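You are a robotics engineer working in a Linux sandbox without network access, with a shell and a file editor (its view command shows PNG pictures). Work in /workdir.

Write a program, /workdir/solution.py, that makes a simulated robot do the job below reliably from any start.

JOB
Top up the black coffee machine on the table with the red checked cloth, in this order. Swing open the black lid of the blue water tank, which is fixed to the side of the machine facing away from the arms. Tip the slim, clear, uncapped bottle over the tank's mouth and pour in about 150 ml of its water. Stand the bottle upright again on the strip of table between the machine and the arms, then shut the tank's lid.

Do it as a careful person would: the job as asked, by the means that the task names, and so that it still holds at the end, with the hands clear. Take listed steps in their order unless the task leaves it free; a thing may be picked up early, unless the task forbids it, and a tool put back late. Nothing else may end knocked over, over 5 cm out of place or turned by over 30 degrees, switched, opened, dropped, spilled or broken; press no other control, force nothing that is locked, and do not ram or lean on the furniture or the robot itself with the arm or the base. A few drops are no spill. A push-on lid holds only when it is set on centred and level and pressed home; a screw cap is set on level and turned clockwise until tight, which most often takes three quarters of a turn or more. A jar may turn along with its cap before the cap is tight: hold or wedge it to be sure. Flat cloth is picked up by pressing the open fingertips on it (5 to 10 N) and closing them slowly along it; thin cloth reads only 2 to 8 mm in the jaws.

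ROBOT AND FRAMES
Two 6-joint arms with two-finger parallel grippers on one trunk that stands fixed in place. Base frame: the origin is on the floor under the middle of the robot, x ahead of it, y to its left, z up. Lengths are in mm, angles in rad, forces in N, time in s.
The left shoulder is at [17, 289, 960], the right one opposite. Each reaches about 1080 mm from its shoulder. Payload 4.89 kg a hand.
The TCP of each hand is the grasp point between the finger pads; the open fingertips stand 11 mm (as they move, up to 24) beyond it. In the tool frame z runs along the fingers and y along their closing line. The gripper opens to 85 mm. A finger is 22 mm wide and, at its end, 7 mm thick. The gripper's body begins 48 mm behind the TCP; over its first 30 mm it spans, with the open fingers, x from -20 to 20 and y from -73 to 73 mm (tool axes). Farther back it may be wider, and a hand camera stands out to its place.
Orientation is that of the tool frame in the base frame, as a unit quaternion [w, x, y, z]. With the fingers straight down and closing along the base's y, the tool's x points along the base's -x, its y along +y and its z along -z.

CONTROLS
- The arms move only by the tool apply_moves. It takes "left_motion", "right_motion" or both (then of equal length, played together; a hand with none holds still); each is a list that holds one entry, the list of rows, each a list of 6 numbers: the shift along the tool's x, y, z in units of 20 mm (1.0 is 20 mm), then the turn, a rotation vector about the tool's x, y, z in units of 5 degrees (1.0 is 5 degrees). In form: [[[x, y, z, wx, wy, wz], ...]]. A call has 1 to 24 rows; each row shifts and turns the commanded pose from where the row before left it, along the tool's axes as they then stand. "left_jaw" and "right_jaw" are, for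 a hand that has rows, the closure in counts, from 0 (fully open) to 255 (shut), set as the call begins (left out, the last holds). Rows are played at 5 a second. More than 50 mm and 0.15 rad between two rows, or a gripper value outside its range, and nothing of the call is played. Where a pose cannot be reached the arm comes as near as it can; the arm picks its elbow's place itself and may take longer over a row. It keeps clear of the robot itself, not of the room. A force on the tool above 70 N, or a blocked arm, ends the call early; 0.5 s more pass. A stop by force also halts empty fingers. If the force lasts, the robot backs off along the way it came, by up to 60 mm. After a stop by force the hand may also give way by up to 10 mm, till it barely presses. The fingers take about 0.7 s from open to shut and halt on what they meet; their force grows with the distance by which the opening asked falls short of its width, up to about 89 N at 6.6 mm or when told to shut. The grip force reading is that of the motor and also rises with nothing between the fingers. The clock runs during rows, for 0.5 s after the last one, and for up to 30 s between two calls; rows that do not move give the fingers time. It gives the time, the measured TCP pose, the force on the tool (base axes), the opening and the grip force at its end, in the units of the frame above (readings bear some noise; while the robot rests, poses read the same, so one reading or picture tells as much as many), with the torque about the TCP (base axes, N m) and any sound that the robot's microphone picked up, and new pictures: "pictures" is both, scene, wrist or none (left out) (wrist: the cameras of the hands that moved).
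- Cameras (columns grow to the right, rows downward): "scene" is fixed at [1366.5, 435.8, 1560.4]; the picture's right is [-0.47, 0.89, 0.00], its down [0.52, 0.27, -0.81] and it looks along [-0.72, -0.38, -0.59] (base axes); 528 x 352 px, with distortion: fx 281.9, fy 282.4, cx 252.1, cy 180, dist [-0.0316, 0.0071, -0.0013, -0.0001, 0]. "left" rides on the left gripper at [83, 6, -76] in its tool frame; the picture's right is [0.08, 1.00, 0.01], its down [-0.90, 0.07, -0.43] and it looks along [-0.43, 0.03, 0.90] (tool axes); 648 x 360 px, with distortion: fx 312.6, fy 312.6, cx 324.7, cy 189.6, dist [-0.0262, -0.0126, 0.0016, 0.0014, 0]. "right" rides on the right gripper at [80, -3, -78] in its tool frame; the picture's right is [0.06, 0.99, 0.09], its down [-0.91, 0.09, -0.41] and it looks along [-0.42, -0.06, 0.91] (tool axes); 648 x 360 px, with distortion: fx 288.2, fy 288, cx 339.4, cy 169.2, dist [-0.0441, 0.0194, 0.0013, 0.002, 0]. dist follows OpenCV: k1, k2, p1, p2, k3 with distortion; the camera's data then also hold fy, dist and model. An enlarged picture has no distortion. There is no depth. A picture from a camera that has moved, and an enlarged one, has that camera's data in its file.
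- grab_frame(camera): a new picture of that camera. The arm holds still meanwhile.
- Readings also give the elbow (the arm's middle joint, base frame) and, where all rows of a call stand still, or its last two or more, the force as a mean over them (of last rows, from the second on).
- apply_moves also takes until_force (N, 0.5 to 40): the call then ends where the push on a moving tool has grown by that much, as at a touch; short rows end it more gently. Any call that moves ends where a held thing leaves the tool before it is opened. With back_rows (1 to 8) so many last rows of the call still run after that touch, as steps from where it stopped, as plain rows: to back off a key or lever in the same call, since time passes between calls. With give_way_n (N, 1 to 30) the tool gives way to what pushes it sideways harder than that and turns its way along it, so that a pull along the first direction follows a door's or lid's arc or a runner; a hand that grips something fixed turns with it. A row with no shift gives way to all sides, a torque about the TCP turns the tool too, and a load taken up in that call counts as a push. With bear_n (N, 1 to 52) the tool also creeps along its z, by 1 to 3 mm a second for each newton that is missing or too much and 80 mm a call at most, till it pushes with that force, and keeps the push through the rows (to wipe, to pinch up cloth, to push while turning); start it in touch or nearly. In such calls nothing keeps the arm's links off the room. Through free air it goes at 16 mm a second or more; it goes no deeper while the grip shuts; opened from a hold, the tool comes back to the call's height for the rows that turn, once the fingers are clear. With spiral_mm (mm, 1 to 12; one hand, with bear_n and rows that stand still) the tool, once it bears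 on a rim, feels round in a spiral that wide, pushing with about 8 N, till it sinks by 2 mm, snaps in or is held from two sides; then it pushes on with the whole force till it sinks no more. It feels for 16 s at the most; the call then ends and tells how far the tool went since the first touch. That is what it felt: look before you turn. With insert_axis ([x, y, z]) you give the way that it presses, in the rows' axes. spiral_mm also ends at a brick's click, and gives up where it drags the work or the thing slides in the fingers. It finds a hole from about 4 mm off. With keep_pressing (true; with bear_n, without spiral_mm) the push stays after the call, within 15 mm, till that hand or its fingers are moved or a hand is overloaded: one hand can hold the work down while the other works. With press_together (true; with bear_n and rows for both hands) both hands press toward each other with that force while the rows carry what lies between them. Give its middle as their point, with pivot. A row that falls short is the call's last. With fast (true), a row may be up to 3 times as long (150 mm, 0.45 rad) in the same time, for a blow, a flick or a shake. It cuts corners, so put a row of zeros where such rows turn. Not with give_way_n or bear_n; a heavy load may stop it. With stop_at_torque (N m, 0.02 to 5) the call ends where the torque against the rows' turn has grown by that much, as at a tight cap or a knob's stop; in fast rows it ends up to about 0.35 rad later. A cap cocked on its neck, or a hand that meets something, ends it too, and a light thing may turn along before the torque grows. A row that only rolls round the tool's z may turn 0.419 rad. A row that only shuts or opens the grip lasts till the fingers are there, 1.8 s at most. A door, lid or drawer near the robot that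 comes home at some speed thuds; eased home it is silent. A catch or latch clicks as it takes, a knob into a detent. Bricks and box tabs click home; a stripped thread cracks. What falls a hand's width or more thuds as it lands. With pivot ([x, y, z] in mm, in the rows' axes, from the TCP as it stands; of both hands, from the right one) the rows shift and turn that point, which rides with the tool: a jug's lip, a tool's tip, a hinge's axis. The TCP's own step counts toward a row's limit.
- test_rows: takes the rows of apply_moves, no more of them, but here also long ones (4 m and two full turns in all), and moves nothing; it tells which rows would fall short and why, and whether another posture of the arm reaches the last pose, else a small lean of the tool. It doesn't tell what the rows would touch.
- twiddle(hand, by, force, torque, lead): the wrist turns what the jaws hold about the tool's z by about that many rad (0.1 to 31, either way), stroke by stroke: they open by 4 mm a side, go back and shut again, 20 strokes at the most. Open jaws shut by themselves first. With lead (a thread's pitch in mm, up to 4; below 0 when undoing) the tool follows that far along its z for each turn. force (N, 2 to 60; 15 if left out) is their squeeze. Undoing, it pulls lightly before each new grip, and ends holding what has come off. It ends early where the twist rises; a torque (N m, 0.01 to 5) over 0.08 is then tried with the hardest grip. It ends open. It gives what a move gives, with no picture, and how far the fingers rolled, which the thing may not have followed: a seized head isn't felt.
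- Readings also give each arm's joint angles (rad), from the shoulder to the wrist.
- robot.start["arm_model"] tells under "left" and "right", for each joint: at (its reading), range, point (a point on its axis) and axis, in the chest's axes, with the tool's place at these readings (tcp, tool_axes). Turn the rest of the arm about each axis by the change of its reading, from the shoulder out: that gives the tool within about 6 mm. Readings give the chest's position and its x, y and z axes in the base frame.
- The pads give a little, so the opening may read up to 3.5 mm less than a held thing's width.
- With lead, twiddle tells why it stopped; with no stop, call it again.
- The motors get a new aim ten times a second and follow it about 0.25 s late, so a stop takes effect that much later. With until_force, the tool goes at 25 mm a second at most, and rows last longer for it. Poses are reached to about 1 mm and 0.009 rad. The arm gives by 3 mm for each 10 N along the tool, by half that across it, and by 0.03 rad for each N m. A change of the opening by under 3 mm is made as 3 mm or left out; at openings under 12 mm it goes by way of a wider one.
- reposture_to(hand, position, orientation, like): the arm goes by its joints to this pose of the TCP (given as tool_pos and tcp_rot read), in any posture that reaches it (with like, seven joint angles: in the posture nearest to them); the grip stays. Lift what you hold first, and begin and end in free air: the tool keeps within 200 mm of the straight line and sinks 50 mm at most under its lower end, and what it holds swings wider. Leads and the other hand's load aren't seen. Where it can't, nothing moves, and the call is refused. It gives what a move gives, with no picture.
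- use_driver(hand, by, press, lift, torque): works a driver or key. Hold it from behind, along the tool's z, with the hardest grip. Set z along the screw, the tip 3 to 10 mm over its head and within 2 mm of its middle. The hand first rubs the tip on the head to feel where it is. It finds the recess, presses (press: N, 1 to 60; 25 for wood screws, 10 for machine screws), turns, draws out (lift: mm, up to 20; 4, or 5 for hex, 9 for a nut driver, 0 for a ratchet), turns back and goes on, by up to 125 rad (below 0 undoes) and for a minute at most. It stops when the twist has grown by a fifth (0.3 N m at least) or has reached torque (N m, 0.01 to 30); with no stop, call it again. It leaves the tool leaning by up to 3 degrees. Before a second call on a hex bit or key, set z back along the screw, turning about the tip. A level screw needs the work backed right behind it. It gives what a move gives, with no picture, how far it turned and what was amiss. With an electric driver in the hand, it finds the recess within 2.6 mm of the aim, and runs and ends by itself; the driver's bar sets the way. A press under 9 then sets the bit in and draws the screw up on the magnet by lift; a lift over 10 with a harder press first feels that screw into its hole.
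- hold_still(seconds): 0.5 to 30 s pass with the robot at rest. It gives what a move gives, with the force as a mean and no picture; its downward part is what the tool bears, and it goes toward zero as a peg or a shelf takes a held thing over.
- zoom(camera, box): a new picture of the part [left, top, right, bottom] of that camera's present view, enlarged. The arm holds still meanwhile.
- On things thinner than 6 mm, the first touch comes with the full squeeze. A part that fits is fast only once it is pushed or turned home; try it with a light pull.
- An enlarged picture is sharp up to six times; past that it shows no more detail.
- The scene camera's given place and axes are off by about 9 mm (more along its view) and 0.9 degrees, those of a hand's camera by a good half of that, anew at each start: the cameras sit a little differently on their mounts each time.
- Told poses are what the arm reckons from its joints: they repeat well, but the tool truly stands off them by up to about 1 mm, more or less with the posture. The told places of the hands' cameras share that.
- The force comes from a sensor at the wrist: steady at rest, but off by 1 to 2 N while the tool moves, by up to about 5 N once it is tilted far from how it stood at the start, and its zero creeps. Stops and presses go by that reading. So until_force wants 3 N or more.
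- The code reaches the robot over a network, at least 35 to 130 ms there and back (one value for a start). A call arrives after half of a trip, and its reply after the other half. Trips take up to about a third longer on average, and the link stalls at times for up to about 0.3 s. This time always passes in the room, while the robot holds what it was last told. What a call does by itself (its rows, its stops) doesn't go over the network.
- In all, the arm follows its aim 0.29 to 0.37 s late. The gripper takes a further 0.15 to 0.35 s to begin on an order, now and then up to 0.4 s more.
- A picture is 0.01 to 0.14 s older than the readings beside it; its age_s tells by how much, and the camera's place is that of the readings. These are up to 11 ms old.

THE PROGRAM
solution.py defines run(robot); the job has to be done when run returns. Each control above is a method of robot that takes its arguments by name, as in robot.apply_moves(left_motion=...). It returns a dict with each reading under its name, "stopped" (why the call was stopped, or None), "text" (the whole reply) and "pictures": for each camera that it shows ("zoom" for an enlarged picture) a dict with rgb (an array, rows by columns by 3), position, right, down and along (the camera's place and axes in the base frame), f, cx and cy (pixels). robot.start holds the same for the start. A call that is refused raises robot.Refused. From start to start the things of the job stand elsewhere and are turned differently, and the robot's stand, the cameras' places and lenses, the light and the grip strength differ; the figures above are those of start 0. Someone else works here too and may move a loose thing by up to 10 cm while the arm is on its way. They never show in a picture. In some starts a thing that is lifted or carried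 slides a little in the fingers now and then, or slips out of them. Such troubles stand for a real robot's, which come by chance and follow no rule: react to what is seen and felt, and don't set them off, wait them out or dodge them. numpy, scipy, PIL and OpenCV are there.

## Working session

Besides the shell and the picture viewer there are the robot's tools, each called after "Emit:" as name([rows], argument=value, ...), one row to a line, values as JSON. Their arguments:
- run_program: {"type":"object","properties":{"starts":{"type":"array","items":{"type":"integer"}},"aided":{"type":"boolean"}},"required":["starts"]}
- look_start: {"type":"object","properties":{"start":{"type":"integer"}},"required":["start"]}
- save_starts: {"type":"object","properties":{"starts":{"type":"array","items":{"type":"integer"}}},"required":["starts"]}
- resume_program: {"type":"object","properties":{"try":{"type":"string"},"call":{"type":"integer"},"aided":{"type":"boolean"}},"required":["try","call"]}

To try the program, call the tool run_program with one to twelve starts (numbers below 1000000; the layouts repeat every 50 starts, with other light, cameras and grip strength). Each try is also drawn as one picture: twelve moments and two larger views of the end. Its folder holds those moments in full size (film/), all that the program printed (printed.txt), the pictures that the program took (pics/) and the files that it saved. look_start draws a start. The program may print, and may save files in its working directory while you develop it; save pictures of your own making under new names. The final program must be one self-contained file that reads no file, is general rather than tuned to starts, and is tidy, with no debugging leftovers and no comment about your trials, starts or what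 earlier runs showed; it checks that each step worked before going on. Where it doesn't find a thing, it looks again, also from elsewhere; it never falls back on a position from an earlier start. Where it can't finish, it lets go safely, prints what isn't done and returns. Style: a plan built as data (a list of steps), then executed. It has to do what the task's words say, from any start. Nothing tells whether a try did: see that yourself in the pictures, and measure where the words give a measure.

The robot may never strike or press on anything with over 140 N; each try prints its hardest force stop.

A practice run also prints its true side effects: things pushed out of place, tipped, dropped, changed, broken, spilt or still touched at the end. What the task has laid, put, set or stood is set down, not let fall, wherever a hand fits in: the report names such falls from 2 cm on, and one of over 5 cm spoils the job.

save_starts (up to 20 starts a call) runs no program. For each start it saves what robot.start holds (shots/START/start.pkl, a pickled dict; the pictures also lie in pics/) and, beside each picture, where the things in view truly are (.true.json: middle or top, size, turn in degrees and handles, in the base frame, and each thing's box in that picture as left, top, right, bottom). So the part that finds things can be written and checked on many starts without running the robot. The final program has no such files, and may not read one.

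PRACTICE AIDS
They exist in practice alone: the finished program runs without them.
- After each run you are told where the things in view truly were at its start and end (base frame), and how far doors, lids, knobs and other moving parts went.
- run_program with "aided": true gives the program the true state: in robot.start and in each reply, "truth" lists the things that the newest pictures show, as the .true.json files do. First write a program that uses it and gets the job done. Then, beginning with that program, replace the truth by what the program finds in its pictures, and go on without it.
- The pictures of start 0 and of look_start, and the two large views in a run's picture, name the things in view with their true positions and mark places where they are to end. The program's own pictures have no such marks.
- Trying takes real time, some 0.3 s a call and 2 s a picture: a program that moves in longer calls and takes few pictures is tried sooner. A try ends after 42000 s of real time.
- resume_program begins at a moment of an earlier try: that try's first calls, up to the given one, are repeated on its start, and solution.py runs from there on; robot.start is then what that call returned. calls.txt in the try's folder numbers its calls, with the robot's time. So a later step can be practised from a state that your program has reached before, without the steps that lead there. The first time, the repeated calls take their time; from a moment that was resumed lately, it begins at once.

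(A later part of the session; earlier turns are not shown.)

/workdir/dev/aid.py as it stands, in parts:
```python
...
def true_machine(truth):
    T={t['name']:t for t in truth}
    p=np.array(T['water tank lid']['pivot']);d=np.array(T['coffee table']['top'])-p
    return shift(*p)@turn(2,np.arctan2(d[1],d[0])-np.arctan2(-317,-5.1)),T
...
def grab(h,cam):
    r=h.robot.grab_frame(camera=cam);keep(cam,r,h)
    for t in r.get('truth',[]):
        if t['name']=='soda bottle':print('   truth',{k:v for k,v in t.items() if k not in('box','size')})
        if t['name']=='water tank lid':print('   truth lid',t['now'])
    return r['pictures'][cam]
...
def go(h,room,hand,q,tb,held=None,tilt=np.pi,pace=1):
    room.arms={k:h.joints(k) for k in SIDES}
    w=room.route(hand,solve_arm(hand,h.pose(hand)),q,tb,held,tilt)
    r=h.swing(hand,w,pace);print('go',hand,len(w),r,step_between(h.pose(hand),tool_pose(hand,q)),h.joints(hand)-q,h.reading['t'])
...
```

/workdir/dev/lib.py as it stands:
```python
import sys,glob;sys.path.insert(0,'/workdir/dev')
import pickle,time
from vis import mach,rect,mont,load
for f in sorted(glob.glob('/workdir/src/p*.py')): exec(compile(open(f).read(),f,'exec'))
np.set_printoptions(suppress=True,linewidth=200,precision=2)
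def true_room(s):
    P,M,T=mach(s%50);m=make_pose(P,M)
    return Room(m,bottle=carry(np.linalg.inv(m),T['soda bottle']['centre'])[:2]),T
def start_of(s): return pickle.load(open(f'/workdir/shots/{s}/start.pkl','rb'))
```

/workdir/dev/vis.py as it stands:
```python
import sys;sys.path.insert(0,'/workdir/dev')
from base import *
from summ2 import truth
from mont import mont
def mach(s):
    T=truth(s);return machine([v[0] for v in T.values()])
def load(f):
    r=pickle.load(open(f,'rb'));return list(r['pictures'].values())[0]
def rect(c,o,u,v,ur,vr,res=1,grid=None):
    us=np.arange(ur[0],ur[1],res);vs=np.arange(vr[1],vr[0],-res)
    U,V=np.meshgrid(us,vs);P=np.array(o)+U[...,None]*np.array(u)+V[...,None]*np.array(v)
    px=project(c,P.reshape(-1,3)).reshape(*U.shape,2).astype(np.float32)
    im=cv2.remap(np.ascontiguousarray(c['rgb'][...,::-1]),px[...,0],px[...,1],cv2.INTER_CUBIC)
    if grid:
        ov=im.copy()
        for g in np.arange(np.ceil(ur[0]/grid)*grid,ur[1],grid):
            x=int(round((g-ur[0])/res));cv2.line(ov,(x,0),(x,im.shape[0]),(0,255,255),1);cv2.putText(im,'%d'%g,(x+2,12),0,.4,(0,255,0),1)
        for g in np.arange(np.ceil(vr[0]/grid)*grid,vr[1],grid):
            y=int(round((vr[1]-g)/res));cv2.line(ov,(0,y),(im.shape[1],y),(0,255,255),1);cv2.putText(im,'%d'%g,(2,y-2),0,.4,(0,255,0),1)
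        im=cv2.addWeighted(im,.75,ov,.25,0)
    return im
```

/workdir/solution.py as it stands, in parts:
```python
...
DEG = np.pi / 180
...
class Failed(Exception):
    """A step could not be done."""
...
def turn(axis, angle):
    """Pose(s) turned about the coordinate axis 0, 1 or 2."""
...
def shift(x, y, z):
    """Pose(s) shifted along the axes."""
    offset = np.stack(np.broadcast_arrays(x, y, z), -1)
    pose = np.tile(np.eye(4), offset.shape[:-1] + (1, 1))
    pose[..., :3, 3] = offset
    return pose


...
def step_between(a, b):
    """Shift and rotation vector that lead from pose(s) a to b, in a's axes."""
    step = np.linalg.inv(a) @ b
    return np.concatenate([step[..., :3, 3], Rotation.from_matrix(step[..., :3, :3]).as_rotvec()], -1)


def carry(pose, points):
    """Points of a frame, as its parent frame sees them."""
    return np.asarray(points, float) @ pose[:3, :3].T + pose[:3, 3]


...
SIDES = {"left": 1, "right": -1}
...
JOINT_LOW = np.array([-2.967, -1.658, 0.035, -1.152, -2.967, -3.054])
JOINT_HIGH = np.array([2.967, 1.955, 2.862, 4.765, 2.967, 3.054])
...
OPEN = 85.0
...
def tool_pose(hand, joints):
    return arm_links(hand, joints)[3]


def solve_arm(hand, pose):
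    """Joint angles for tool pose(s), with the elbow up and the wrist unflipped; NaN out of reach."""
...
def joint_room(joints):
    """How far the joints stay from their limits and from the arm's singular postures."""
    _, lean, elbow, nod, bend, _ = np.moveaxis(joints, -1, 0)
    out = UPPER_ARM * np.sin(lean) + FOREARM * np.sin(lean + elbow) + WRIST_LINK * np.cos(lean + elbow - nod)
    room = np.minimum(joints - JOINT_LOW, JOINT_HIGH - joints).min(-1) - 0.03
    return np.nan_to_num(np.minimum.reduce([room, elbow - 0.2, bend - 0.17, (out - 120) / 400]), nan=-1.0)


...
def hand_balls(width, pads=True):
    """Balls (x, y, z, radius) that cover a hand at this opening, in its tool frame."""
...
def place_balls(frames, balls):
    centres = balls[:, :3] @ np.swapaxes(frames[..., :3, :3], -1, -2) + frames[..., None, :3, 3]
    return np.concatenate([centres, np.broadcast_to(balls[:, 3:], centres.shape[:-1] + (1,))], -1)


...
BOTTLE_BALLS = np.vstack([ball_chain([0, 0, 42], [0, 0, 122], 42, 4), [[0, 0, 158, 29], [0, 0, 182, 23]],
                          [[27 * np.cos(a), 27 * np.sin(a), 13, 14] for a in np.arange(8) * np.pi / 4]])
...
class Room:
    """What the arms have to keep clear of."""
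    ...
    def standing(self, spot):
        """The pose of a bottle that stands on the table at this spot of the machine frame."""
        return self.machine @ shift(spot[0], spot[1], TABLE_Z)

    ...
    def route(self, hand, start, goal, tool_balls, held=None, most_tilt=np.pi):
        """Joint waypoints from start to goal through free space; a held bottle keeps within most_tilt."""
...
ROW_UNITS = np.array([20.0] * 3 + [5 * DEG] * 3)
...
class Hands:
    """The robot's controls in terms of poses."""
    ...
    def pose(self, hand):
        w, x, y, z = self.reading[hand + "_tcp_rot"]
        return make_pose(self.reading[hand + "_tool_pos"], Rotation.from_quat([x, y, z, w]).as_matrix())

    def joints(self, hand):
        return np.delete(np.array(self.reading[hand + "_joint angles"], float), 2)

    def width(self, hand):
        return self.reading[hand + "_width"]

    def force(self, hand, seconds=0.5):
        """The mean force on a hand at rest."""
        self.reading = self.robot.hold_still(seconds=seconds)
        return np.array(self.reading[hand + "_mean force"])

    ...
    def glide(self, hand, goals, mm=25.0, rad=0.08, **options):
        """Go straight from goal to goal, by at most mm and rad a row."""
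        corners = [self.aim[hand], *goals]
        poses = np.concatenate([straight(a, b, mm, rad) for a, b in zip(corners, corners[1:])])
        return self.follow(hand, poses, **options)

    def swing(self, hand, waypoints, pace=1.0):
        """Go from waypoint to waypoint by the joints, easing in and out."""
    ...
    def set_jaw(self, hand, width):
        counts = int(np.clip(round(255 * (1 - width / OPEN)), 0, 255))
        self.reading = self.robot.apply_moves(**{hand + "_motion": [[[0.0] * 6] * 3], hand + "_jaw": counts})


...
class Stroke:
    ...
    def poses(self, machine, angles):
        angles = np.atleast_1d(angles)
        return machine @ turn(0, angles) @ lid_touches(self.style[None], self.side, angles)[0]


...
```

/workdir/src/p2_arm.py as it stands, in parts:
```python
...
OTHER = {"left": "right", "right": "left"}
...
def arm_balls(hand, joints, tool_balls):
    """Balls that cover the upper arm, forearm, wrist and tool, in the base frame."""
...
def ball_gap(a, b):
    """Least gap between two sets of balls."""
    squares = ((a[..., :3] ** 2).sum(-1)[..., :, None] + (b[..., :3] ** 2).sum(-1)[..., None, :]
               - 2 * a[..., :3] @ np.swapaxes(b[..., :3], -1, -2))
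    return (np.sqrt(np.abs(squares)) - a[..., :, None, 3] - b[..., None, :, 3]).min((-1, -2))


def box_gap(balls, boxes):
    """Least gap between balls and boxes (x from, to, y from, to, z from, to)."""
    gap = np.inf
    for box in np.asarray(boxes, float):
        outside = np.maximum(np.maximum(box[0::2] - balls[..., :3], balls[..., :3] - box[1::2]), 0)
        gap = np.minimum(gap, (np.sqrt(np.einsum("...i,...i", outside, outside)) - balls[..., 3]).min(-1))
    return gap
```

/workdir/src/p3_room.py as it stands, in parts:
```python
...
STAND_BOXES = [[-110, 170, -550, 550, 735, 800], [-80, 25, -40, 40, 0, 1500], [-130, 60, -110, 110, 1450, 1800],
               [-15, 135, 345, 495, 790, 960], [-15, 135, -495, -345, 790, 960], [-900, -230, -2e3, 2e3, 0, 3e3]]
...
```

```bash
cd /workdir && cat > dev/e5.py <<'EOF'
def grip(pitch,roll,h): return shift(0,0,h)@turn(1,np.pi/2+pitch)@turn(2,roll)
def pour(chi,spin,TILT,lift=0,inset=32):
    TILT=np.atleast_1d(TILT)
    h=-17+18+lift+np.maximum(195*np.cos(TILT),-65*np.abs(np.cos(TILT))*.3)+20*np.sin(TILT)
    d=1/np.hypot(np.cos(chi)/(84-inset),np.sin(chi)/(55-inset))
    return shift(32,55,0)@turn(2,chi)@shift(-d,0,0)@shift(0,0,h)@turn(1,TILT)@shift(-19,0,-195)@turn(2,spin)
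def extra(h): return [l for l in h.reading['text'].split('\n') if not l.startswith(('left_','right_','chest','t:','left j'))]
def run(robot):
    h=Hands(robot);M,T=true_machine([{'name':'water tank lid','pivot':[624.0, 159.0, 1058.0]},{'name':'coffee table','top':[787.0, -112.0, 711.0]}]);Mi=np.linalg.inv(M)
    room=Room(M,bottle=carry(Mi,[605.0, -223.0, 808.0])[:2],lid_angles=(80*DEG,))
    hand='right';G=grip(20*DEG,np.pi,85);B=room.standing(room.bottle)@turn(2,70*DEG)
    go(h,room,hand,solve_arm(hand,B@G@shift(0,0,-110)),hand_balls(OPEN))
    grab(h,hand)
    print(h.glide(hand,[B@G],mm=10,until_force=5));f0=h.force(hand,2);grab(h,hand)
    for w in (80,76,73,70,66):
        h.set_jaw(hand,w);print(w,h.width(hand),h.reading[hand+'_gripper_force'],h.force(hand)-f0,extra(h))
        if h.reading[hand+'_gripper_force']>30:break
    grab(h,hand)
    h.glide(hand,[shift(0,0,60)@B@G],mm=10);print('weight',h.force(hand,2)-f0,h.reading['text']);grab(h,hand)
    room.bottle=None
    tb=np.vstack([hand_balls(76),place_balls(np.linalg.inv(G),BOTTLE_BALLS)])
    P=lambda t:M@pour(-105*DEG,60*DEG,t*DEG)@G
    go(h,room,'left',np.array([-0.9,-0.25,1.3,1.0,1.57,0]),hand_balls(OPEN))
    go(h,room,hand,solve_arm(hand,P(45)[0]),tb,np.linalg.inv(G),50*DEG,0.5)
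    grab(h,hand);grab(h,'scene')
    h.glide(hand,P(np.array([50,55,60])),mm=10,rad=.04)
    room.arms={k:h.joints(k) for k in SIDES}
    print(h.force(hand,2))
EOF
cat src/p*.py dev/aid.py dev/e5.py > solution.py
```

```text
(no output)
```

Emit:
resume_program(try="runs/008_start2", call=72, aided=true)

```text
start 2: the program ran to its end; ended at 162 s after 27 calls; force stops 0; side effects: soda bottle tipped; spilled 35 ml or g; stack cup is still touched; soda bottle is still touched; something was spilt; picture: runs/009_start2/film.png
truly, at the start (base frame, mm): water tank lid middle [620.0, 226.0, 1051.0], turned to -0.0 degrees (shut 0.0, open 80.0); soda bottle middle [605.0, -223.0, 808.0], turned 4.0 degrees; coffee machine water tank middle [623.0, 221.0, 914.0], turned -58.0 degrees; coffee table top [787.0, -112.0, 711.0], turned -148.0 degrees; paper cup middle [622.0, 86.0, 1225.0], turned 175.0 degrees; paper cup middle [622.0, 86.0, 1191.0], turned 175.0 degrees; paper cup middle [622.0, 86.0, 1156.0], turned 175.0 degrees; capsule flap middle [565.0, 14.0, 1020.0], turned to -0.0 degrees (shut 0.0, open 85.0); paper cup middle [622.0, 86.0, 1122.0], turned 175.0 degrees; paper cup middle [678.0, -3.0, 1122.0], turned 175.0 degrees; paper cup middle [685.0, 131.0, 1225.0], turned 175.0 degrees; small coffee button middle [656.0, -40.0, 1021.0], slid to -0.0 (shut 0.0, open 4.0); paper cup middle [685.0, 131.0, 1191.0], turned 175.0 degrees; paper cup middle [685.0, 131.0, 1156.0], turned 175.0 degrees; paper cup middle [685.0, 131.0, 1122.0], turned 175.0 degrees; large coffee button middle [656.0, -40.0, 981.0], slid to -0.0 (shut 0.0, open 4.0)
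truly, at the end (base frame, mm): water tank lid middle [621.0, 225.0, 1072.0], turned to 20.4 degrees (shut 0.0, open 80.0); soda bottle middle [712.0, 267.0, 1142.0], turned -137.0 degrees; coffee machine water tank middle [623.0, 221.0, 914.0], turned -58.0 degrees; coffee table top [787.0, -112.0, 711.0], turned -148.0 degrees; paper cup middle [686.0, 131.0, 1122.0], turned 175.0 degrees; paper cup middle [686.0, 131.0, 1156.0], turned 175.0 degrees; paper cup middle [686.0, 131.0, 1191.0], turned 175.0 degrees; paper cup middle [686.0, 131.0, 1225.0], turned 175.0 degrees; paper cup middle [634.0, 81.0, 1129.0], turned 176.0 degrees; sugar sachet middle [762.0, 76.0, 1139.0], turned 29.0 degrees; paper cup middle [642.0, 77.0, 1162.0], turned 176.0 degrees; sugar sachet middle [764.0, 77.0, 1098.0], turned 31.0 degrees; wooden stirrer middle [756.0, 70.0, 1144.0], turned 32.0 degrees; paper cup middle [651.0, 74.0, 1195.0], turned 176.0 degrees; wooden stirrer middle [762.0, 60.0, 1144.0], turned 32.0 degrees; paper cup middle [659.0, 71.0, 1228.0], turned 176.0 degrees
truly, parts that move: water tank lid turns from 0 (shut) to 80 (open) degrees: -0 at the start, -0 to 80 on the way, 20.4 at the end; capsule flap turns from 0 (shut) to 85 (open) degrees: -0 at the start, -0 to -0 on the way, -0 at the end; small coffee button slides from 0 (shut) to 4 (open) mm: -0 at the start, -0 to -0 on the way, -0 at the end; large coffee button slides from 0 (shut) to 4 (open) mm: -0 at the start, -0 to -0 on the way, -0 at the end; hot water button slides from 0 (shut) to 4 (open) mm: -0 at the start, -0 to -0 on the way, -0 at the end; used capsule drawer slides from 0 (shut) to 100 (open) mm: 0 at the start, 0 to 0 on the way, 0 at the end; coffee machine power switch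 turns from 0 (shut) to 90 (open) degrees: 90 at the start, 90 to 90 on the way, 90 at the end
go right 3 None [ 0.09 -0.73 -0.11 -0.   -0.    0.  ] [ 0.    0.   -0.01 -0.01  0.   -0.01] 92.8
   truth lid 80.0
   truth {'name': 'soda bottle', 'centre': [605.0, -223.0, 808.0], 'yaw': 4.0, 'tilt': 0, 'foot_top_z': [711.0, 906.0]}
None
   truth lid 80.0
   truth {'name': 'soda bottle', 'centre': [605.0, -223.0, 808.0], 'yaw': 4.0, 'tilt': 0, 'foot_top_z': [711.0, 906.0]}
80 80.4 0.0 [ 0.    0.06 -0.02] []
76 78.7 24.2 [-0.01  0.02  0.18] []
73 78.7 63.8 [-0.05  0.3   0.72] []
   truth lid 80.0
   truth {'name': 'soda bottle', 'centre': [606.0, -222.0, 808.0], 'yaw': 3.0, 'tilt': 0, 'foot_top_z': [711.0, 906.0]}
weight [ 0.13  0.34 -3.3 ] t: 113.8
left_tool_pos: [408.6, 386.8, 1321.4]
left_tcp_rot: [-0.026, -0.15, 0.988, -0.005]
left_force: [0.1, 0.4, -0.3]
left_mean force: [0.25, 0.36, -0.34]
left_moment: [-0.05, 0.02, 0.0]
left_width: 85.1
left_gripper_force: 0.2
left_joint angles: [-0.3, -0.246, 0.0, 1.293, 0.995, 1.569, 0.002]
left_elbow: [-37.1, 383.0, 1371.9]
right_tool_pos: [605.2, -221.7, 855.7]
right_tcp_rot: [-0.448, 0.514, 0.637, 0.361]
right_force: [-0.7, -1.6, -3.1]
right_mean force: [-0.7, -1.42, -3.16]
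right_moment: [0.07, 0.02, -0.18]
right_width: 78.7
right_gripper_force: 64.3
right_joint angles: [-0.269, 0.628, 0.0, 1.765, 1.485, 0.585, 0.578]
right_elbow: [303.0, -480.0, 1304.2]
chest position: [0.2, -0.1, 960.1]
chest axes: [[1.0, 0.0, -0.0001], [0.0, 1.0, 0.0], [0.0001, 0.0, 1.0]]
   truth lid 80.0
   truth {'name': 'soda bottle', 'centre': [606.0, -222.0, 869.0], 'yaw': 3.0, 'tilt': 0, 'foot_top_z': [771.0, 966.0]}
go left 2 None [-0.11  0.31  1.16  0.01  0.    0.  ] [ 0.01  0.   -0.    0.    0.01  0.01] 116.3
go right 7 None [-100.94   11.51  -88.78    0.06   -0.08   -0.19] [-0.15  0.06 -0.11 -0.04 -0.01  0.1 ] 156.2
   truth lid 20.5
   truth {'name': 'soda bottle', 'centre': [714.0, 254.0, 1154.0], 'yaw': -131.0, 'tilt': 78, 'foot_top_z': [1085.0, 1224.0]}
   truth lid 20.5
   truth {'name': 'soda bottle', 'centre': [714.0, 254.0, 1154.0], 'yaw': -131.0, 'tilt': 78, 'foot_top_z': [1085.0, 1224.0]}
[-1.04 -3.93 -1.86]
```

View /workdir/runs/009_start2/film.png

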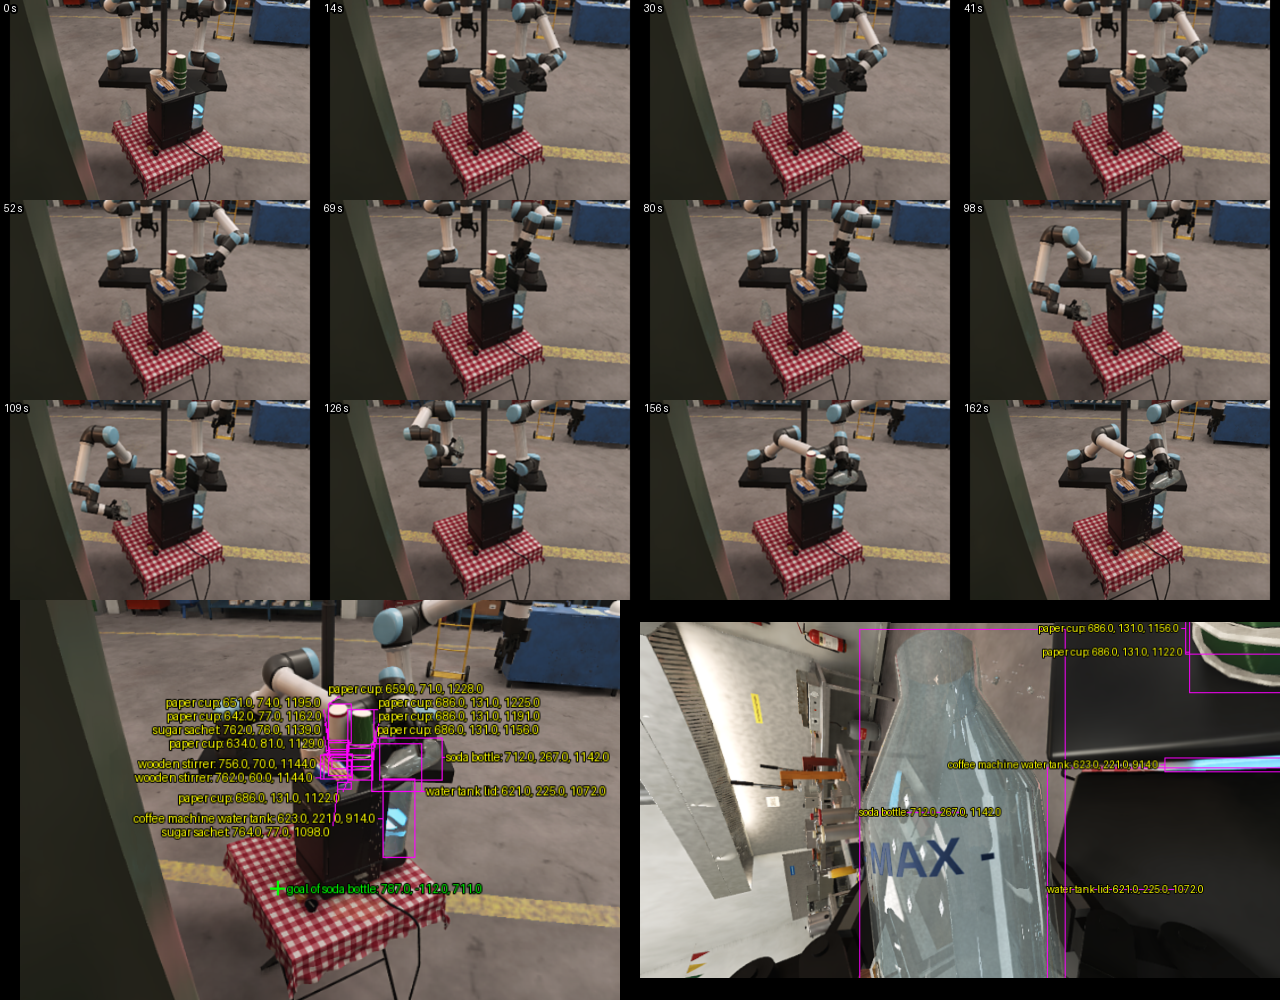

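```bash
cd /workdir && tail -30 runs/009_start2/calls.txt; ls runs/009_start2 runs/009_start2/pics; python3 - <<'EOF'
import pickle
r=pickle.load(open('/workdir/runs/009_start2/004_right.pkl','rb'))
print(r['state']['text'])
EOF
```

```text
70 82.3 s apply_moves
71 85.1 s apply_moves
72 87.5 s apply_moves
73 92.8 s apply_moves
74 92.9 s grab_frame
75 98.1 s apply_moves
76 100.7 s hold_still
77 100.9 s grab_frame
78 102.4 s apply_moves
79 103.5 s hold_still
80 104.9 s apply_moves
81 106.0 s hold_still
82 107.8 s apply_moves
83 108.9 s hold_still
84 109.0 s grab_frame
85 111.2 s apply_moves
86 113.8 s hold_still
87 113.9 s grab_frame
88 116.3 s apply_moves
89 125.7 s apply_moves
90 131.2 s apply_moves
91 136.8 s apply_moves
92 140.7 s apply_moves
93 146.3 s apply_moves
94 151.8 s apply_moves
95 156.2 s apply_moves
96 156.3 s grab_frame
97 156.4 s grab_frame
98 159.0 s apply_moves
99 161.6 s hold_still
runs/009_start2:
000_right.pkl
001_right.pkl
002_right.pkl
003_right.pkl
004_right.pkl
005_scene.pkl
calls.txt
film
film.png
pics
printed.txt
solution.py

runs/009_start2/pics:
091_right.json
091_right.png
095_right.json
095_right.png
103_right.json
103_right.png
107_right.json
107_right.png
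121_right.json
121_right.png
122_scene.json
122_scene.png
t: 156.2
left_tool_pos: [366.0, 589.2, 1321.2]
left_tcp_rot: [-0.023, -0.434, 0.9, -0.007]
left_force: [0.0, 0.8, -0.1]
left_moment: [-0.11, 0.0, 0.01]
left_width: 85.1
left_gripper_force: 0.0
left_joint angles: [-0.894, -0.25, 0.0, 1.297, 1.002, 1.576, 0.005]
left_elbow: [-0.1, 334.1, 1371.9]
right_tool_pos: [704.2, 263.1, 1151.2]
right_tcp_rot: [-0.227, 0.797, -0.386, 0.404]
right_force: [-1.1, -3.4, -1.4]
right_moment: [0.3, 0.1, 0.38]
right_width: 76.7
right_gripper_force: 39.3
right_joint angles: [0.817, 0.902, 0.0, 0.686, 2.398, 2.169, -1.686]
right_elbow: [283.1, -172.0, 1223.8]
right joints allow a turn about the tool's z of: [4.712, -1.222]
chest position: [0.2, -0.1, 960.1]
chest axes: [[1.0, 0.0, -0.0001], [0.0, 1.0, 0.0], [0.0001, 0.0, 1.0]]
```

```bash
cd /workdir && python3 - <<'EOF'
s=open('dev/e5.py').read()
head=s[:s.index('def run')]
open('dev/e5h.py','w').write(head)
open('dev/e6.py','w').write('''
def run(robot):
    h=Hands(robot);M,T=true_machine([{'name':'water tank lid','pivot':[624.0, 159.0, 1058.0]},{'name':'coffee table','top':[787.0, -112.0, 711.0]}]);Mi=np.linalg.inv(M)
    room=Room(M,bottle=None,lid_angles=(80*DEG,))
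    hand='right';G=grip(20*DEG,np.pi,85)
    tb=np.vstack([hand_balls(76),place_balls(np.linalg.inv(G),BOTTLE_BALLS)])
    P=lambda t:M@pour(-105*DEG,60*DEG,t*DEG)@G
    old=h.follow
    def follow(hand,poses,**kw):
        for i in range(0,len(poses),24):
            part=poses[i:i+24]
            pp=np.concatenate([[h.aim[hand]],part]);rows=step_between(pp[:-1],pp[1:])/ROW_UNITS
            print('TEST',robot.test_rows(**{hand+'_motion':[rows.tolist()]})['text'][:600])
            r=old(hand,part,**kw)
            e=step_between(h.pose(hand),part[-1])
            print(r,e,solve_arm(hand,part[-1]),h.joints(hand),extra(h))
            if np.abs(e).max()>10:raise Failed('off')
    h.follow=follow
    room.arms={k:h.joints(k) for k in SIDES}
    w=room.route(hand,solve_arm(hand,h.pose(hand)),solve_arm(hand,P(45)[0]),tb,np.linalg.inv(G),50*DEG);print(np.array(w))
    try:h.swing(hand,w,.5)
    except Failed:pass
''')
EOF
cat src/p*.py dev/aid.py dev/e5h.py dev/e6.py > solution.py
```

```text
(no output)
```

Emit:
resume_program(try="runs/009_start2", call=88, aided=true)

```text
start 2: the program ran to its end; ended at 141 s after 8 calls; force stops 0; side effects: soda bottle is still touched; picture: runs/010_start2/film.png
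truly, at the start (base frame, mm): water tank lid middle [620.0, 226.0, 1051.0], turned to -0.0 degrees (shut 0.0, open 80.0); soda bottle middle [605.0, -223.0, 808.0], turned 4.0 degrees; coffee machine water tank middle [623.0, 221.0, 914.0], turned -58.0 degrees; coffee table top [787.0, -112.0, 711.0], turned -148.0 degrees; paper cup middle [622.0, 86.0, 1225.0], turned 175.0 degrees; paper cup middle [622.0, 86.0, 1191.0], turned 175.0 degrees; paper cup middle [622.0, 86.0, 1156.0], turned 175.0 degrees; capsule flap middle [565.0, 14.0, 1020.0], turned to -0.0 degrees (shut 0.0, open 85.0); paper cup middle [622.0, 86.0, 1122.0], turned 175.0 degrees; paper cup middle [678.0, -3.0, 1122.0], turned 175.0 degrees; paper cup middle [685.0, 131.0, 1225.0], turned 175.0 degrees; small coffee button middle [656.0, -40.0, 1021.0], slid to -0.0 (shut 0.0, open 4.0); paper cup middle [685.0, 131.0, 1191.0], turned 175.0 degrees; paper cup middle [685.0, 131.0, 1156.0], turned 175.0 degrees; paper cup middle [685.0, 131.0, 1122.0], turned 175.0 degrees; large coffee button middle [656.0, -40.0, 981.0], slid to -0.0 (shut 0.0, open 4.0)
truly, at the end (base frame, mm): water tank lid middle [642.0, 191.0, 1114.0], turned to 80.0 degrees (shut 0.0, open 80.0); soda bottle middle [599.0, -253.0, 1255.0], turned -145.0 degrees; coffee machine water tank middle [623.0, 221.0, 914.0], turned -58.0 degrees; coffee table top [787.0, -112.0, 711.0], turned -148.0 degrees; paper cup middle [678.0, -3.0, 1122.0], turned 175.0 degrees; small coffee button middle [656.0, -40.0, 1021.0], slid to -0.0 (shut 0.0, open 4.0); paper cup middle [622.0, 86.0, 1225.0], turned 175.0 degrees; large coffee button middle [656.0, -40.0, 981.0], slid to -0.0 (shut 0.0, open 4.0); paper cup middle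 [622.0, 86.0, 1191.0], turned 175.0 degrees; capsule flap middle [565.0, 14.0, 1020.0], turned to -0.0 degrees (shut 0.0, open 85.0); paper cup middle [622.0, 86.0, 1156.0], turned 175.0 degrees; sugar sachet middle [770.0, 34.0, 1139.0], turned 35.0 degrees; sugar sachet middle [773.0, 35.0, 1133.0], turned 31.0 degrees; wooden stirrer middle [775.0, 39.0, 1144.0], turned 32.0 degrees; paper cup middle [622.0, 86.0, 1122.0], turned 175.0 degrees; wooden stirrer middle [769.0, 49.0, 1144.0], turned 32.0 degrees
truly, parts that move: water tank lid turns from 0 (shut) to 80 (open) degrees: -0 at the start, -0 to 80 on the way, 80 at the end; capsule flap turns from 0 (shut) to 85 (open) degrees: -0 at the start, -0 to -0 on the way, -0 at the end; small coffee button slides from 0 (shut) to 4 (open) mm: -0 at the start, -0 to -0 on the way, -0 at the end; large coffee button slides from 0 (shut) to 4 (open) mm: -0 at the start, -0 to -0 on the way, -0 at the end; hot water button slides from 0 (shut) to 4 (open) mm: -0 at the start, -0 to -0 on the way, -0 at the end; used capsule drawer slides from 0 (shut) to 100 (open) mm: 0 at the start, 0 to 0 on the way, 0 at the end; coffee machine power switch turns from 0 (shut) to 90 (open) degrees: 90 at the start, 90 to 90 on the way, 90 at the end
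[[-0.27  0.63  1.76  1.48  0.58  0.58]
 [ 0.03  0.11  1.64  0.56  1.07  0.49]
 [ 0.45  0.04  1.78  2.58  2.65 -2.43]
 [ 1.01  0.1   1.43  2.23  2.37 -2.42]
 [ 0.96  0.54  1.24  2.67  1.82 -2.95]
 [ 0.96  0.85  0.73  2.39  2.23 -1.7 ]
 [ 0.96  0.84  0.8   2.44  2.18 -1.78]]
TEST every row is in reach
None [-0.9  -1.5  -0.73  0.01  0.    0.  ] [0.03 0.11 1.64 0.56 1.07 0.49] [0.03 0.1  1.64 0.56 1.07 0.49] ["right joints allow a turn about the tool's z of: [2.443, -3.491]"]
TEST every row is in reach
None [ 0.38 -1.18  0.52 -0.    0.01 -0.  ] [ 0.15  0.09  1.68  1.14  1.53 -0.36] [ 0.15  0.09  1.68  1.15  1.53 -0.35] ["right joints allow a turn about the tool's z of: [3.316, -2.618]"]
TEST every row is in reach
None [ 0.27 -0.66  0.36 -0.   -0.01 -0.01] [ 0.3   0.07  1.73  1.86  2.09 -1.39] [ 0.3   0.07  1.73  1.85  2.09 -1.37] ["right joints allow a turn about the tool's z of: [4.363, -1.571]"]
TEST right hand would fall short: row 16, 17, 18, 19 (row 16: the arm would meet the robot's body; short by 9.0 mm and 0.035 rad; no clear posture reaches the last pose from here; it does with the tool turned by [0.087, -0.052, 0.244] rad about the base axes)
None [  9.58 -36.69 -75.73   0.15   0.07  -0.14] [ 0.56  0.05  1.71  2.51  2.59 -2.43] [ 0.42  0.05  1.76  2.44  2.56 -2.24] ["right hand out of reach, approached as far as the arm can: row 16 (row 16: the arm would meet the robot's body; short by 9.0 mm and 0.035 rad)", "right joints allow a turn about the tool's z of: [5.236, -0.698]"]
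```

```bash
cd /workdir && cat > dev/e7.py <<'EOF'
def run(robot):
    h=Hands(robot);rng=np.random.default_rng(1);out=[]
    for i in range(1500):
        hand=['left','right'][i%2];q0=solve_arm(hand,h.pose(hand))
        while True:
            q=rng.uniform(JOINT_LOW,JOINT_HIGH)
            if i%4<2:q[:3]=q0[:3]+rng.normal(size=3)*.1
            else:q[0]=rng.uniform(-1,2);q[1]=rng.uniform(-1,1.6)
            Q=np.linspace(q0,q,25)
            if joint_room(Q).min()<=0:continue
            P=tool_pose(hand,Q);rows=step_between(P[:-1],P[1:])
            if np.linalg.norm(rows[:,:3],axis=1).sum()<3900:break
        try:r=robot.test_rows(**{hand+'_motion':[(rows/ROW_UNITS).tolist()]})
        except robot.Refused as e:print(e);continue
        if i==0:print({k:v for k,v in r.items()})
        out.append((hand,Q,r['text']))
    pickle.dump((out,h.rest),open('tests.pkl','wb'))
EOF
cat src/p*.py dev/aid.py dev/e7.py > solution.py
```

```text
(no output)
```

Emit:
run_program(starts=[2])

```text
start 2: the program ran to its end; ended at 183 s after 1500 calls; force stops 0; side effects: none; picture: runs/011_start2/film.png
truly, at the start (base frame, mm): water tank lid middle [620.0, 226.0, 1051.0], turned to -0.0 degrees (shut 0.0, open 80.0); soda bottle middle [605.0, -223.0, 808.0], turned 4.0 degrees; coffee machine water tank middle [623.0, 221.0, 914.0], turned -58.0 degrees; coffee table top [787.0, -112.0, 711.0], turned -148.0 degrees; paper cup middle [622.0, 86.0, 1225.0], turned 175.0 degrees; paper cup middle [622.0, 86.0, 1191.0], turned 175.0 degrees; paper cup middle [622.0, 86.0, 1156.0], turned 175.0 degrees; capsule flap middle [565.0, 14.0, 1020.0], turned to -0.0 degrees (shut 0.0, open 85.0); paper cup middle [622.0, 86.0, 1122.0], turned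 175.0 degrees; paper cup middle [678.0, -3.0, 1122.0], turned 175.0 degrees; paper cup middle [685.0, 131.0, 1225.0], turned 175.0 degrees; small coffee button middle [656.0, -40.0, 1021.0], slid to -0.0 (shut 0.0, open 4.0); paper cup middle [685.0, 131.0, 1191.0], turned 175.0 degrees; paper cup middle [685.0, 131.0, 1156.0], turned 175.0 degrees; paper cup middle [685.0, 131.0, 1122.0], turned 175.0 degrees; large coffee button middle [656.0, -40.0, 981.0], slid to -0.0 (shut 0.0, open 4.0)
truly, at the end (base frame, mm): water tank lid middle [620.0, 226.0, 1051.0], turned to -0.0 degrees (shut 0.0, open 80.0); soda bottle middle [605.0, -223.0, 808.0], turned 4.0 degrees; coffee machine water tank middle [623.0, 221.0, 914.0], turned -58.0 degrees; coffee table top [787.0, -112.0, 711.0], turned -148.0 degrees; paper cup middle [622.0, 86.0, 1225.0], turned 175.0 degrees; paper cup middle [622.0, 86.0, 1191.0], turned 175.0 degrees; paper cup middle [622.0, 86.0, 1156.0], turned 175.0 degrees; capsule flap middle [565.0, 14.0, 1020.0], turned to -0.0 degrees (shut 0.0, open 85.0); paper cup middle [622.0, 86.0, 1122.0], turned 175.0 degrees; paper cup middle [678.0, -3.0, 1122.0], turned 175.0 degrees; paper cup middle [685.0, 131.0, 1225.0], turned 175.0 degrees; small coffee button middle [656.0, -40.0, 1021.0], slid to -0.0 (shut 0.0, open 4.0); paper cup middle [685.0, 131.0, 1191.0], turned 175.0 degrees; paper cup middle [685.0, 131.0, 1156.0], turned 175.0 degrees; paper cup middle [685.0, 131.0, 1122.0], turned 175.0 degrees; large coffee button middle [656.0, -40.0, 981.0], slid to -0.0 (shut 0.0, open 4.0)
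truly, parts that move: water tank lid turns from 0 (shut) to 80 (open) degrees: -0 at the start, -0 to -0 on the way, -0 at the end; capsule flap turns from 0 (shut) to 85 (open) degrees: -0 at the start, -0 to -0 on the way, -0 at the end; small coffee button slides from 0 (shut) to 4 (open) mm: -0 at the start, -0 to -0 on the way, -0 at the end; large coffee button slides from 0 (shut) to 4 (open) mm: -0 at the start, -0 to -0 on the way, -0 at the end
{'stopped': None, 'text': 'every row is in reach', 'every row is in reach': '', 'pictures': {}}
```

```bash
cd /workdir && cat > dev/t_self.py <<'EOF'
from lib import *
import re,collections
out,rest=pickle.load(open('/workdir/runs/011_start2/tests.pkl','rb'))
C=collections.Counter()
good={'left':[],'right':[]};bad={'left':[],'right':[]}
for hand,Q,t in out:
    m=re.search(r'\(row (\d+): ([^;]*);',t)
    if not m:
        C[t[:60]]+=1;good[hand]+=list(Q[1:]);continue
    k=int(m[1]);C[m[2]]+=1;good[hand]+=list(Q[1:k]);bad[hand].append((Q[k],Q[k-1],m[2],t))
print(C)
def gaps(hand,Q):
    up,fo,wr,to=arm_balls(hand,Q,hand_balls(85))
    balls=np.concatenate([up[...,5:,:],fo,wr,to],-2)
    other=np.vstack(arm_balls(OTHER[hand],rest[OTHER[hand]],hand_balls(OPEN)))
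    return np.stack([box_gap(balls,[b]) for b in STAND_BOXES[:3]]+[box_gap(balls,STAND_BOXES[3:5]),ball_gap(np.concatenate([wr,to],-2),up),ball_gap(to,fo),ball_gap(to,wr[...,:1,:]),ball_gap(balls,other)],-1)
if __name__=='__main__':
  print('plank post head bases upper fore wrist1 other')
  for hand in SIDES:
    G=np.vstack([gaps(hand,p) for p in np.array_split(np.array(good[hand]),50)])
    print(hand,len(G),'good min',G.min(0),np.percentile(G,.1,axis=0))
    B=gaps(hand,np.array([b[0] for b in bad[hand]]))
    for k in np.argsort(-B.min(1))[:40]:print(bad[hand][k][0],B[k].round(),bad[hand][k][2],re.search('short by[^;]*',bad[hand][k][3])[0])
EOF
cd dev && python3 t_self.py
```

```text
Counter({'every row is in reach': 1027, "the arm would meet the robot's body": 326, 'the arm would meet the other arm': 147})
plank post head bases upper fore wrist1 other
left 15701 good min [ -9.07 -50.   -50.   -25.     5.01 -54.79 -47.85 -47.53] [  6.95 -40.75 -50.    40.8   19.09 -40.66 -22.86 -37.54]
[ 0.32 -0.19  1.27  2.03  0.79  0.48] [291. 198. 141. 136. 263. 130. 106.  16.] the arm would meet the other arm short by 11.0 mm and 0.035 rad
[ 0.6   1.08  1.1   3.13  2.75 -1.33] [196. 147. 302. 106. 276.  32.  14. 114.] the arm would meet the robot's body short by 5.0 mm and 0.017 rad
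[ 0.34 -0.2   1.19  0.17  2.33  0.78] [290. 201. 145. 135. 166.  13.  36. 183.] the arm would meet the robot's body short by 8.0 mm and 0.035 rad
[ 0.48 -0.27  1.29  0.14  2.28 -2.34] [287. 193. 105. 132. 182.  12.  42. 187.] the arm would meet the robot's body short by 6.0 mm and 0.105 rad
[ 0.36  1.46  1.    2.74  2.59 -2.53] [131. 195. 450.  79. 271.  67.  12. 241.] the arm would meet the robot's body short by 39.0 mm and 0.122 rad
[ 0.33 -0.07  1.02  4.04  2.69 -2.79] [294. 182. 124. 141. 204.  12.  19. 205.] the arm would meet the robot's body short by 19.0 mm and 0.052 rad
[-0.08 -0.13  1.62  0.5   2.57 -1.81] [292. 160. 105. 143. 258.  11.  18. 275.] the arm would meet the robot's body short by 4.0 mm and 0.052 rad
[ 0.32 -0.28  1.23  0.08  2.25  0.72] [287. 209. 136. 132. 155.  11.  46. 212.] the arm would meet the robot's body short by 6.0 mm and 0.017 rad
[1.   0.75 2.31 0.12 1.11 1.55] [ 11.  20. 115. 121.  32.  93. 100. 179.] the arm would meet the robot's body short by 7.0 mm and 0.122 rad
[ 0.18 -0.26  1.37  3.18  2.76 -1.47] [288. 187. 133. 135. 277.  38.  11. 243.] the arm would meet the robot's body short by 22.0 mm and 0.07 rad
[ 0.36 -0.33  1.25  0.44  2.57  1.58] [284. 213. 114. 130. 240.  11.  30. 213.] the arm would meet the robot's body short by 7.0 mm and 0.052 rad
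[ 0.23 -0.2   1.27  1.2   2.72  1.56] [290. 187. 131. 137. 262.  41.  11. 200.] the arm would meet the robot's body short by 6.0 mm and 0.035 rad
[0.66 1.27 0.55 1.46 2.67 0.53] [165. 136. 364. 102. 261.  62.  11. 148.] the arm would meet the robot's body short by 29.0 mm and 0.052 rad
[ 0.24  0.59  1.86  0.44  2.59 -1.53] [224. 194. 197. 124. 227.  11.  28. 188.] the arm would meet the robot's body short by 7.0 mm and 0.087 rad
[-0.48 -0.6   2.45  0.96  2.39  1.99] [172.  70.  88.  32.  10.  67.  38. 354.] the arm would meet the robot's body short by 4.0 mm and 0.017 rad
[ 1.52 -0.86  2.45  1.38  2.68  1.46] [229. 156. 227.  99.  79.  47.  10. 374.] the arm would meet the robot's body short by 8.0 mm and 0.07 rad
[ 0.6   1.04  1.21  0.37  2.51 -1.6 ] [204. 147. 284. 109. 226.  10.  36. 112.] the arm would meet the robot's body short by 15.0 mm and 0.105 rad
[ 0.35 -0.29  1.19  0.5   2.6  -1.98] [286. 217. 119. 131. 267.  13.  10. 208.] the arm would meet the robot's body short by 6.0 mm and 0.07 rad
[0.17 0.68 1.51 1.08 2.83 1.8 ] [253. 207. 244. 115. 263.  36.  10. 180.] the arm would meet the robot's body short by 18.0 mm and 0.052 rad
[ 0.01  0.13  0.94  0.51  2.58 -2.07] [293. 179. 115. 143. 265.  16.  10. 276.] the arm would meet the robot's body short by 6.0 mm and 0.052 rad
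[ 0.29 -0.36  1.27  0.38  2.47  1.37] [282. 216. 124. 129. 216.   9.  33. 228.] the arm would meet the robot's body short by 4.0 mm and 0.017 rad
[ 0.3  -0.37  1.21  2.1   2.6  -2.45] [281. 217. 117. 128. 263.  71.   9. 319.] the arm would meet the robot's body short by 24.0 mm and 0.105 rad
[ 0.57 -0.33  1.07  0.35  2.51  1.55] [284. 190.  78. 131. 223.   9.  36. 257.] the arm would meet the robot's body short by 14.0 mm and 0.07 rad
[ 0.36 -0.3   1.09  0.28  2.39  1.4 ] [286. 219. 110. 131. 196.   9.  45. 233.] the arm would meet the robot's body short by 6.0 mm and 0.035 rad
[-0.37  0.66  1.18  3.14  2.61 -2.45] [259. 298. 359. 117. 277.  55.   9. 315.] the arm would meet the robot's body short by 25.0 mm and 0.087 rad
[ 0.75  0.1   1.22  2.81  2.62 -1.93] [293. 174. 117. 137. 272.  67.   8.  50.] the arm would meet the robot's body short by 11.0 mm and 0.087 rad
[ 0.45 -0.34  1.15  1.49  2.59 -2.08] [283. 204.  96. 129. 261.  55.   8. 283.] the arm would meet the robot's body short by 3.0 mm and 0.017 rad
[ 0.27 -0.27  1.7   0.08  2.24  0.76] [287. 200. 146. 133. 150.   8.  46. 179.] the arm would meet the robot's body short by 5.0 mm and 0.035 rad
[-0.17 -0.01  2.22  0.63  1.65 -2.01] [181. 172. 109.  58.   8.  94.  87. 325.] the arm would meet the robot's body short by 16.0 mm and 0.175 rad
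[-0.49 -0.01  1.6   0.37  2.49  1.29] [294. 200. 133. 140. 205.   7.  28. 316.] the arm would meet the robot's body short by 8.0 mm and 0.017 rad
[ 0.32 -0.25  1.11  2.36  2.6  -2.34] [288. 206. 135. 133. 266.  68.   7. 277.] the arm would meet the robot's body short by 26.0 mm and 0.105 rad
[ 0.28 -0.41  1.34  1.44  2.61  0.78] [278. 209. 119. 126. 261.  60.   7. 260.] the arm would meet the robot's body short by 8.0 mm and 0.035 rad
[0.65 0.02 2.75 3.91 2.69 0.6 ] [156. 140. 130.  31.  35.  15.   7. 297.] the arm would meet the robot's body short by 18.0 mm and 0.035 rad
[ 0.27 -0.23  1.14  1.39  2.62 -1.98] [289. 196. 141. 135. 262.  49.   7. 235.] the arm would meet the robot's body short by 9.0 mm and 0.052 rad
[ 0.23 -0.14  1.4   1.65  2.62 -2.02] [292. 182. 125. 140. 261.  57.   6. 186.] the arm would meet the robot's body short by 10.0 mm and 0.087 rad
[ 0.33 -0.24  1.3   2.59  2.6  -2.27] [289. 205. 149. 134. 269.  66.   6. 229.] the arm would meet the robot's body short by 23.0 mm and 0.105 rad
[0.71 0.03 1.46 0.51 1.95 0.59] [294. 176. 134. 137. 197.  63.  78.   6.] the arm would meet the other arm short by 8.0 mm and 0.105 rad
[ 0.25 -0.33  1.33  0.19  2.48  0.69] [284. 204. 147. 130. 182.   5.  20. 226.] the arm would meet the robot's body short by 10.0 mm and 0.052 rad
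[ 0.28 -0.22  1.17  1.68  2.62  1.02] [289. 196. 141. 135. 261.  59.   5. 239.] the arm would meet the robot's body short by 15.0 mm and 0.07 rad
[ 0.65  0.04  1.57  0.6   1.51 -0.02] [294. 131. 125. 138. 186.  98.  91.   5.] the arm would meet the other arm short by 16.0 mm and 0.087 rad
right 16098 good min [-13.55 -50.   -50.     0.56  -5.34 -56.35 -47.45 -48.66] [  3.14 -42.75 -49.84  45.1   20.43 -37.37 -24.35 -28.56]
[ 0.56 -0.13  1.36  2.77  2.66  1.6 ] [292. 201. 147. 136. 271.  73.  19. 232.] the arm would meet the robot's body short by 14.0 mm and 0.087 rad
[ 0.54 -0.08  1.22  2.13  2.65  1.53] [293. 203. 143. 137. 264.  72.  18. 214.] the arm would meet the robot's body short by 10.0 mm and 0.052 rad
[ 0.48 -0.11  1.36  2.47  2.57  1.31] [293. 202. 144. 137. 267.  76.  17. 234.] the arm would meet the robot's body short by 7.0 mm and 0.035 rad
[-0.34  0.9   2.72  2.31  0.26 -1.87] [ 18. 219. 425.  16.  45. 130. 113. 405.] the arm would meet the robot's body short by 4.0 mm and 0.035 rad
[ 0.58 -0.04  1.38  2.06  2.57  1.26] [294. 197. 138. 138. 263.  70.  15. 169.] the arm would meet the robot's body short by 5.0 mm and 0.035 rad
[ 0.48 -0.09  1.28  3.13  2.76 -1.34] [293. 198. 140. 138. 276.  32.  15. 234.] the arm would meet the robot's body short by 5.0 mm and 0.017 rad
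[ 0.56 -0.07  1.3   1.87  2.62  1.4 ] [294. 203. 144. 137. 262.  65.  14. 182.] the arm would meet the robot's body short by 9.0 mm and 0.052 rad
[0.31 0.07 1.29 1.76 2.75 1.7 ] [294. 163. 106. 143. 262.  62.  14. 251.] the arm would meet the robot's body short by 15.0 mm and 0.087 rad
[ 0.5  -0.83  2.41  2.13  2.59 -2.56] [235. 167. 158. 116. 148.  75.  13. 348.] the arm would meet the robot's body short by 14.0 mm and 0.122 rad
[-0.56 -0.    1.16  0.34  2.52  0.93] [294. 211. 143. 139. 200.  13.  15. 387.] the arm would meet the robot's body short by 25.0 mm and 0.052 rad
[0.05 0.88 0.66 0.19 2.41 0.68] [228. 241. 349.  99. 176.  12.  28. 337.] the arm would meet the robot's body short by 12.0 mm and 0.035 rad
[ 0.45 -0.1   1.37  2.48  2.63  0.56] [293. 197. 138. 138. 267.  69.  11. 237.] the arm would meet the robot's body short by 16.0 mm and 0.07 rad
[ 0.64 -0.01  1.27  1.76  2.58 -1.99] [294. 197. 138. 137. 262.  62.  11. 140.] the arm would meet the robot's body short by 4.0 mm and 0.035 rad
[ 0.49 -0.15  1.24  0.31  2.44 -1.68] [292. 212. 139. 136. 209.  10.  41. 215.] the arm would meet the robot's body short by 6.0 mm and 0.07 rad
[0.63 0.06 1.22 2.99 2.59 1.15] [294. 179. 121. 139. 274.  67.  10. 155.] the arm would meet the robot's body short by 11.0 mm and 0.07 rad
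[-0.3   1.09  0.65  0.18  2.32  0.93] [210. 327. 454.  99. 167.  10.  38. 500.] the arm would meet the robot's body short by 22.0 mm and 0.035 rad
[ 0.55 -0.03  1.16  1.7   2.58  0.76] [294. 193. 134. 138. 261.  67.  10. 185.] the arm would meet the robot's body short by 4.0 mm and 0.017 rad
[ 1.28 -0.16  2.25  0.45  2.6  -1.93] [218.  30. 199.  76.  76.   9.  10. 305.] the arm would meet the robot's body short by 8.0 mm and 0.227 rad
[-0.49  0.08  1.86  2.56  2.61  0.69] [293. 232. 163. 138. 264.  68.   9. 389.] the arm would meet the robot's body short by 38.0 mm and 0.105 rad
[-0.47  0.67  2.26  4.03  2.67  0.58] [178. 316. 383. 120. 184.  12.   9. 465.] the arm would meet the robot's body short by 26.0 mm and 0.07 rad
[-0.66  0.79  0.88  2.99  2.59  1.05] [250. 367. 445. 122. 274.  65.   9. 540.] the arm would meet the robot's body short by 20.0 mm and 0.052 rad
[-0.3  -0.76  2.07  2.03  2.6  -2.4 ] [243. 111. 138. 113. 230.  69.   8. 383.] the arm would meet the robot's body short by 21.0 mm and 0.105 rad
[ 0.57 -0.09  1.38  0.21  2.47  0.68] [293. 207. 148. 137. 184.   7.  21. 167.] the arm would meet the robot's body short by 5.0 mm and 0.035 rad
[-0.66  1.43  2.06  3.05  2.6  -2.08] [100. 415. 556. 106. 238.  62.   7. 614.] the arm would meet the robot's body short by 39.0 mm and 0.105 rad
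[ 0.53 -0.    1.39  0.3   2.43  1.19] [294. 185. 127. 139. 193.   7.  31. 157.] the arm would meet the robot's body short by 5.0 mm and 0.035 rad
[ 0.39 -0.17  1.22  4.15  2.61  0.78] [291. 199. 110. 136. 196.  17.   7. 290.] the arm would meet the robot's body short by 4.0 mm and 0.017 rad
[-0.14  1.15  0.56  2.07  2.61 -2.05] [196. 296. 446.  89. 263.  65.   7. 455.] the arm would meet the robot's body short by 42.0 mm and 0.122 rad
[-0.53 -0.24  2.82  2.45  1.09  2.98] [123. 136.  85.  33.   6. 122. 101. 387.] the arm would meet the robot's body short by 13.0 mm and 0.122 rad
[0.44 0.16 1.27 0.12 2.32 0.92] [292. 151.  95. 142. 159.   6.  39. 183.] the arm would meet the robot's body short by 9.0 mm and 0.052 rad
[0.91 0.18 1.24 0.61 1.35 1.17] [291.  75. 106. 135. 210. 102.  95.   6.] the arm would meet the other arm short by 20.0 mm and 0.087 rad
[-0.4   0.33  0.25  1.75  2.61 -2.12] [284. 262. 239. 130. 262.  60.   6. 397.] the arm would meet the robot's body short by 33.0 mm and 0.105 rad
[ 0.5  -0.17  1.16  1.55  2.61 -2.12] [291. 200. 117. 135. 261.  56.   5. 248.] the arm would meet the robot's body short by 13.0 mm and 0.07 rad
[ 0.49 -0.05  1.28  1.71  2.61 -2.22] [294. 191. 132. 139. 261.  61.   5. 197.] the arm would meet the robot's body short by 12.0 mm and 0.105 rad
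[0.28 0.05 2.33 1.18 1.56 1.93] [ 64. 165. 107.  59.   5. 112.  89. 366.] the arm would meet the robot's body short by 11.0 mm and 0.052 rad
[-0.77  0.1   1.79  3.46  2.63  1.08] [293. 276. 209. 137. 257.  50.   5. 413.] the arm would meet the robot's body short by 11.0 mm and 0.035 rad
[ 0.55 -0.09  1.29  0.23  2.37  1.32] [293. 207. 147. 137. 183.   5.  44. 178.] the arm would meet the robot's body short by 9.0 mm and 0.035 rad
[ 0.55 -0.02  1.3   1.13  2.66 -1.91] [294. 191. 132. 138. 263.  39.   4. 152.] the arm would meet the robot's body short by 6.0 mm and 0.07 rad
[ 0.62 -0.13  1.26  0.07  2.22  0.82] [292. 177. 111. 136. 151.   4.  50. 192.] the arm would meet the robot's body short by 3.0 mm and 0.017 rad
[0.96 0.7  1.95 0.23 2.46 1.73] [ 23.  31. 104. 123. 126.   3.  40. 191.] the arm would meet the robot's body short by 5.0 mm and 0.07 rad
[0.81 0.15 0.47 4.21 2.63 0.96] [292. 165.  34. 136. 193.  14.   3. 263.] the arm would meet the robot's body short by 17.0 mm and 0.105 rad
```

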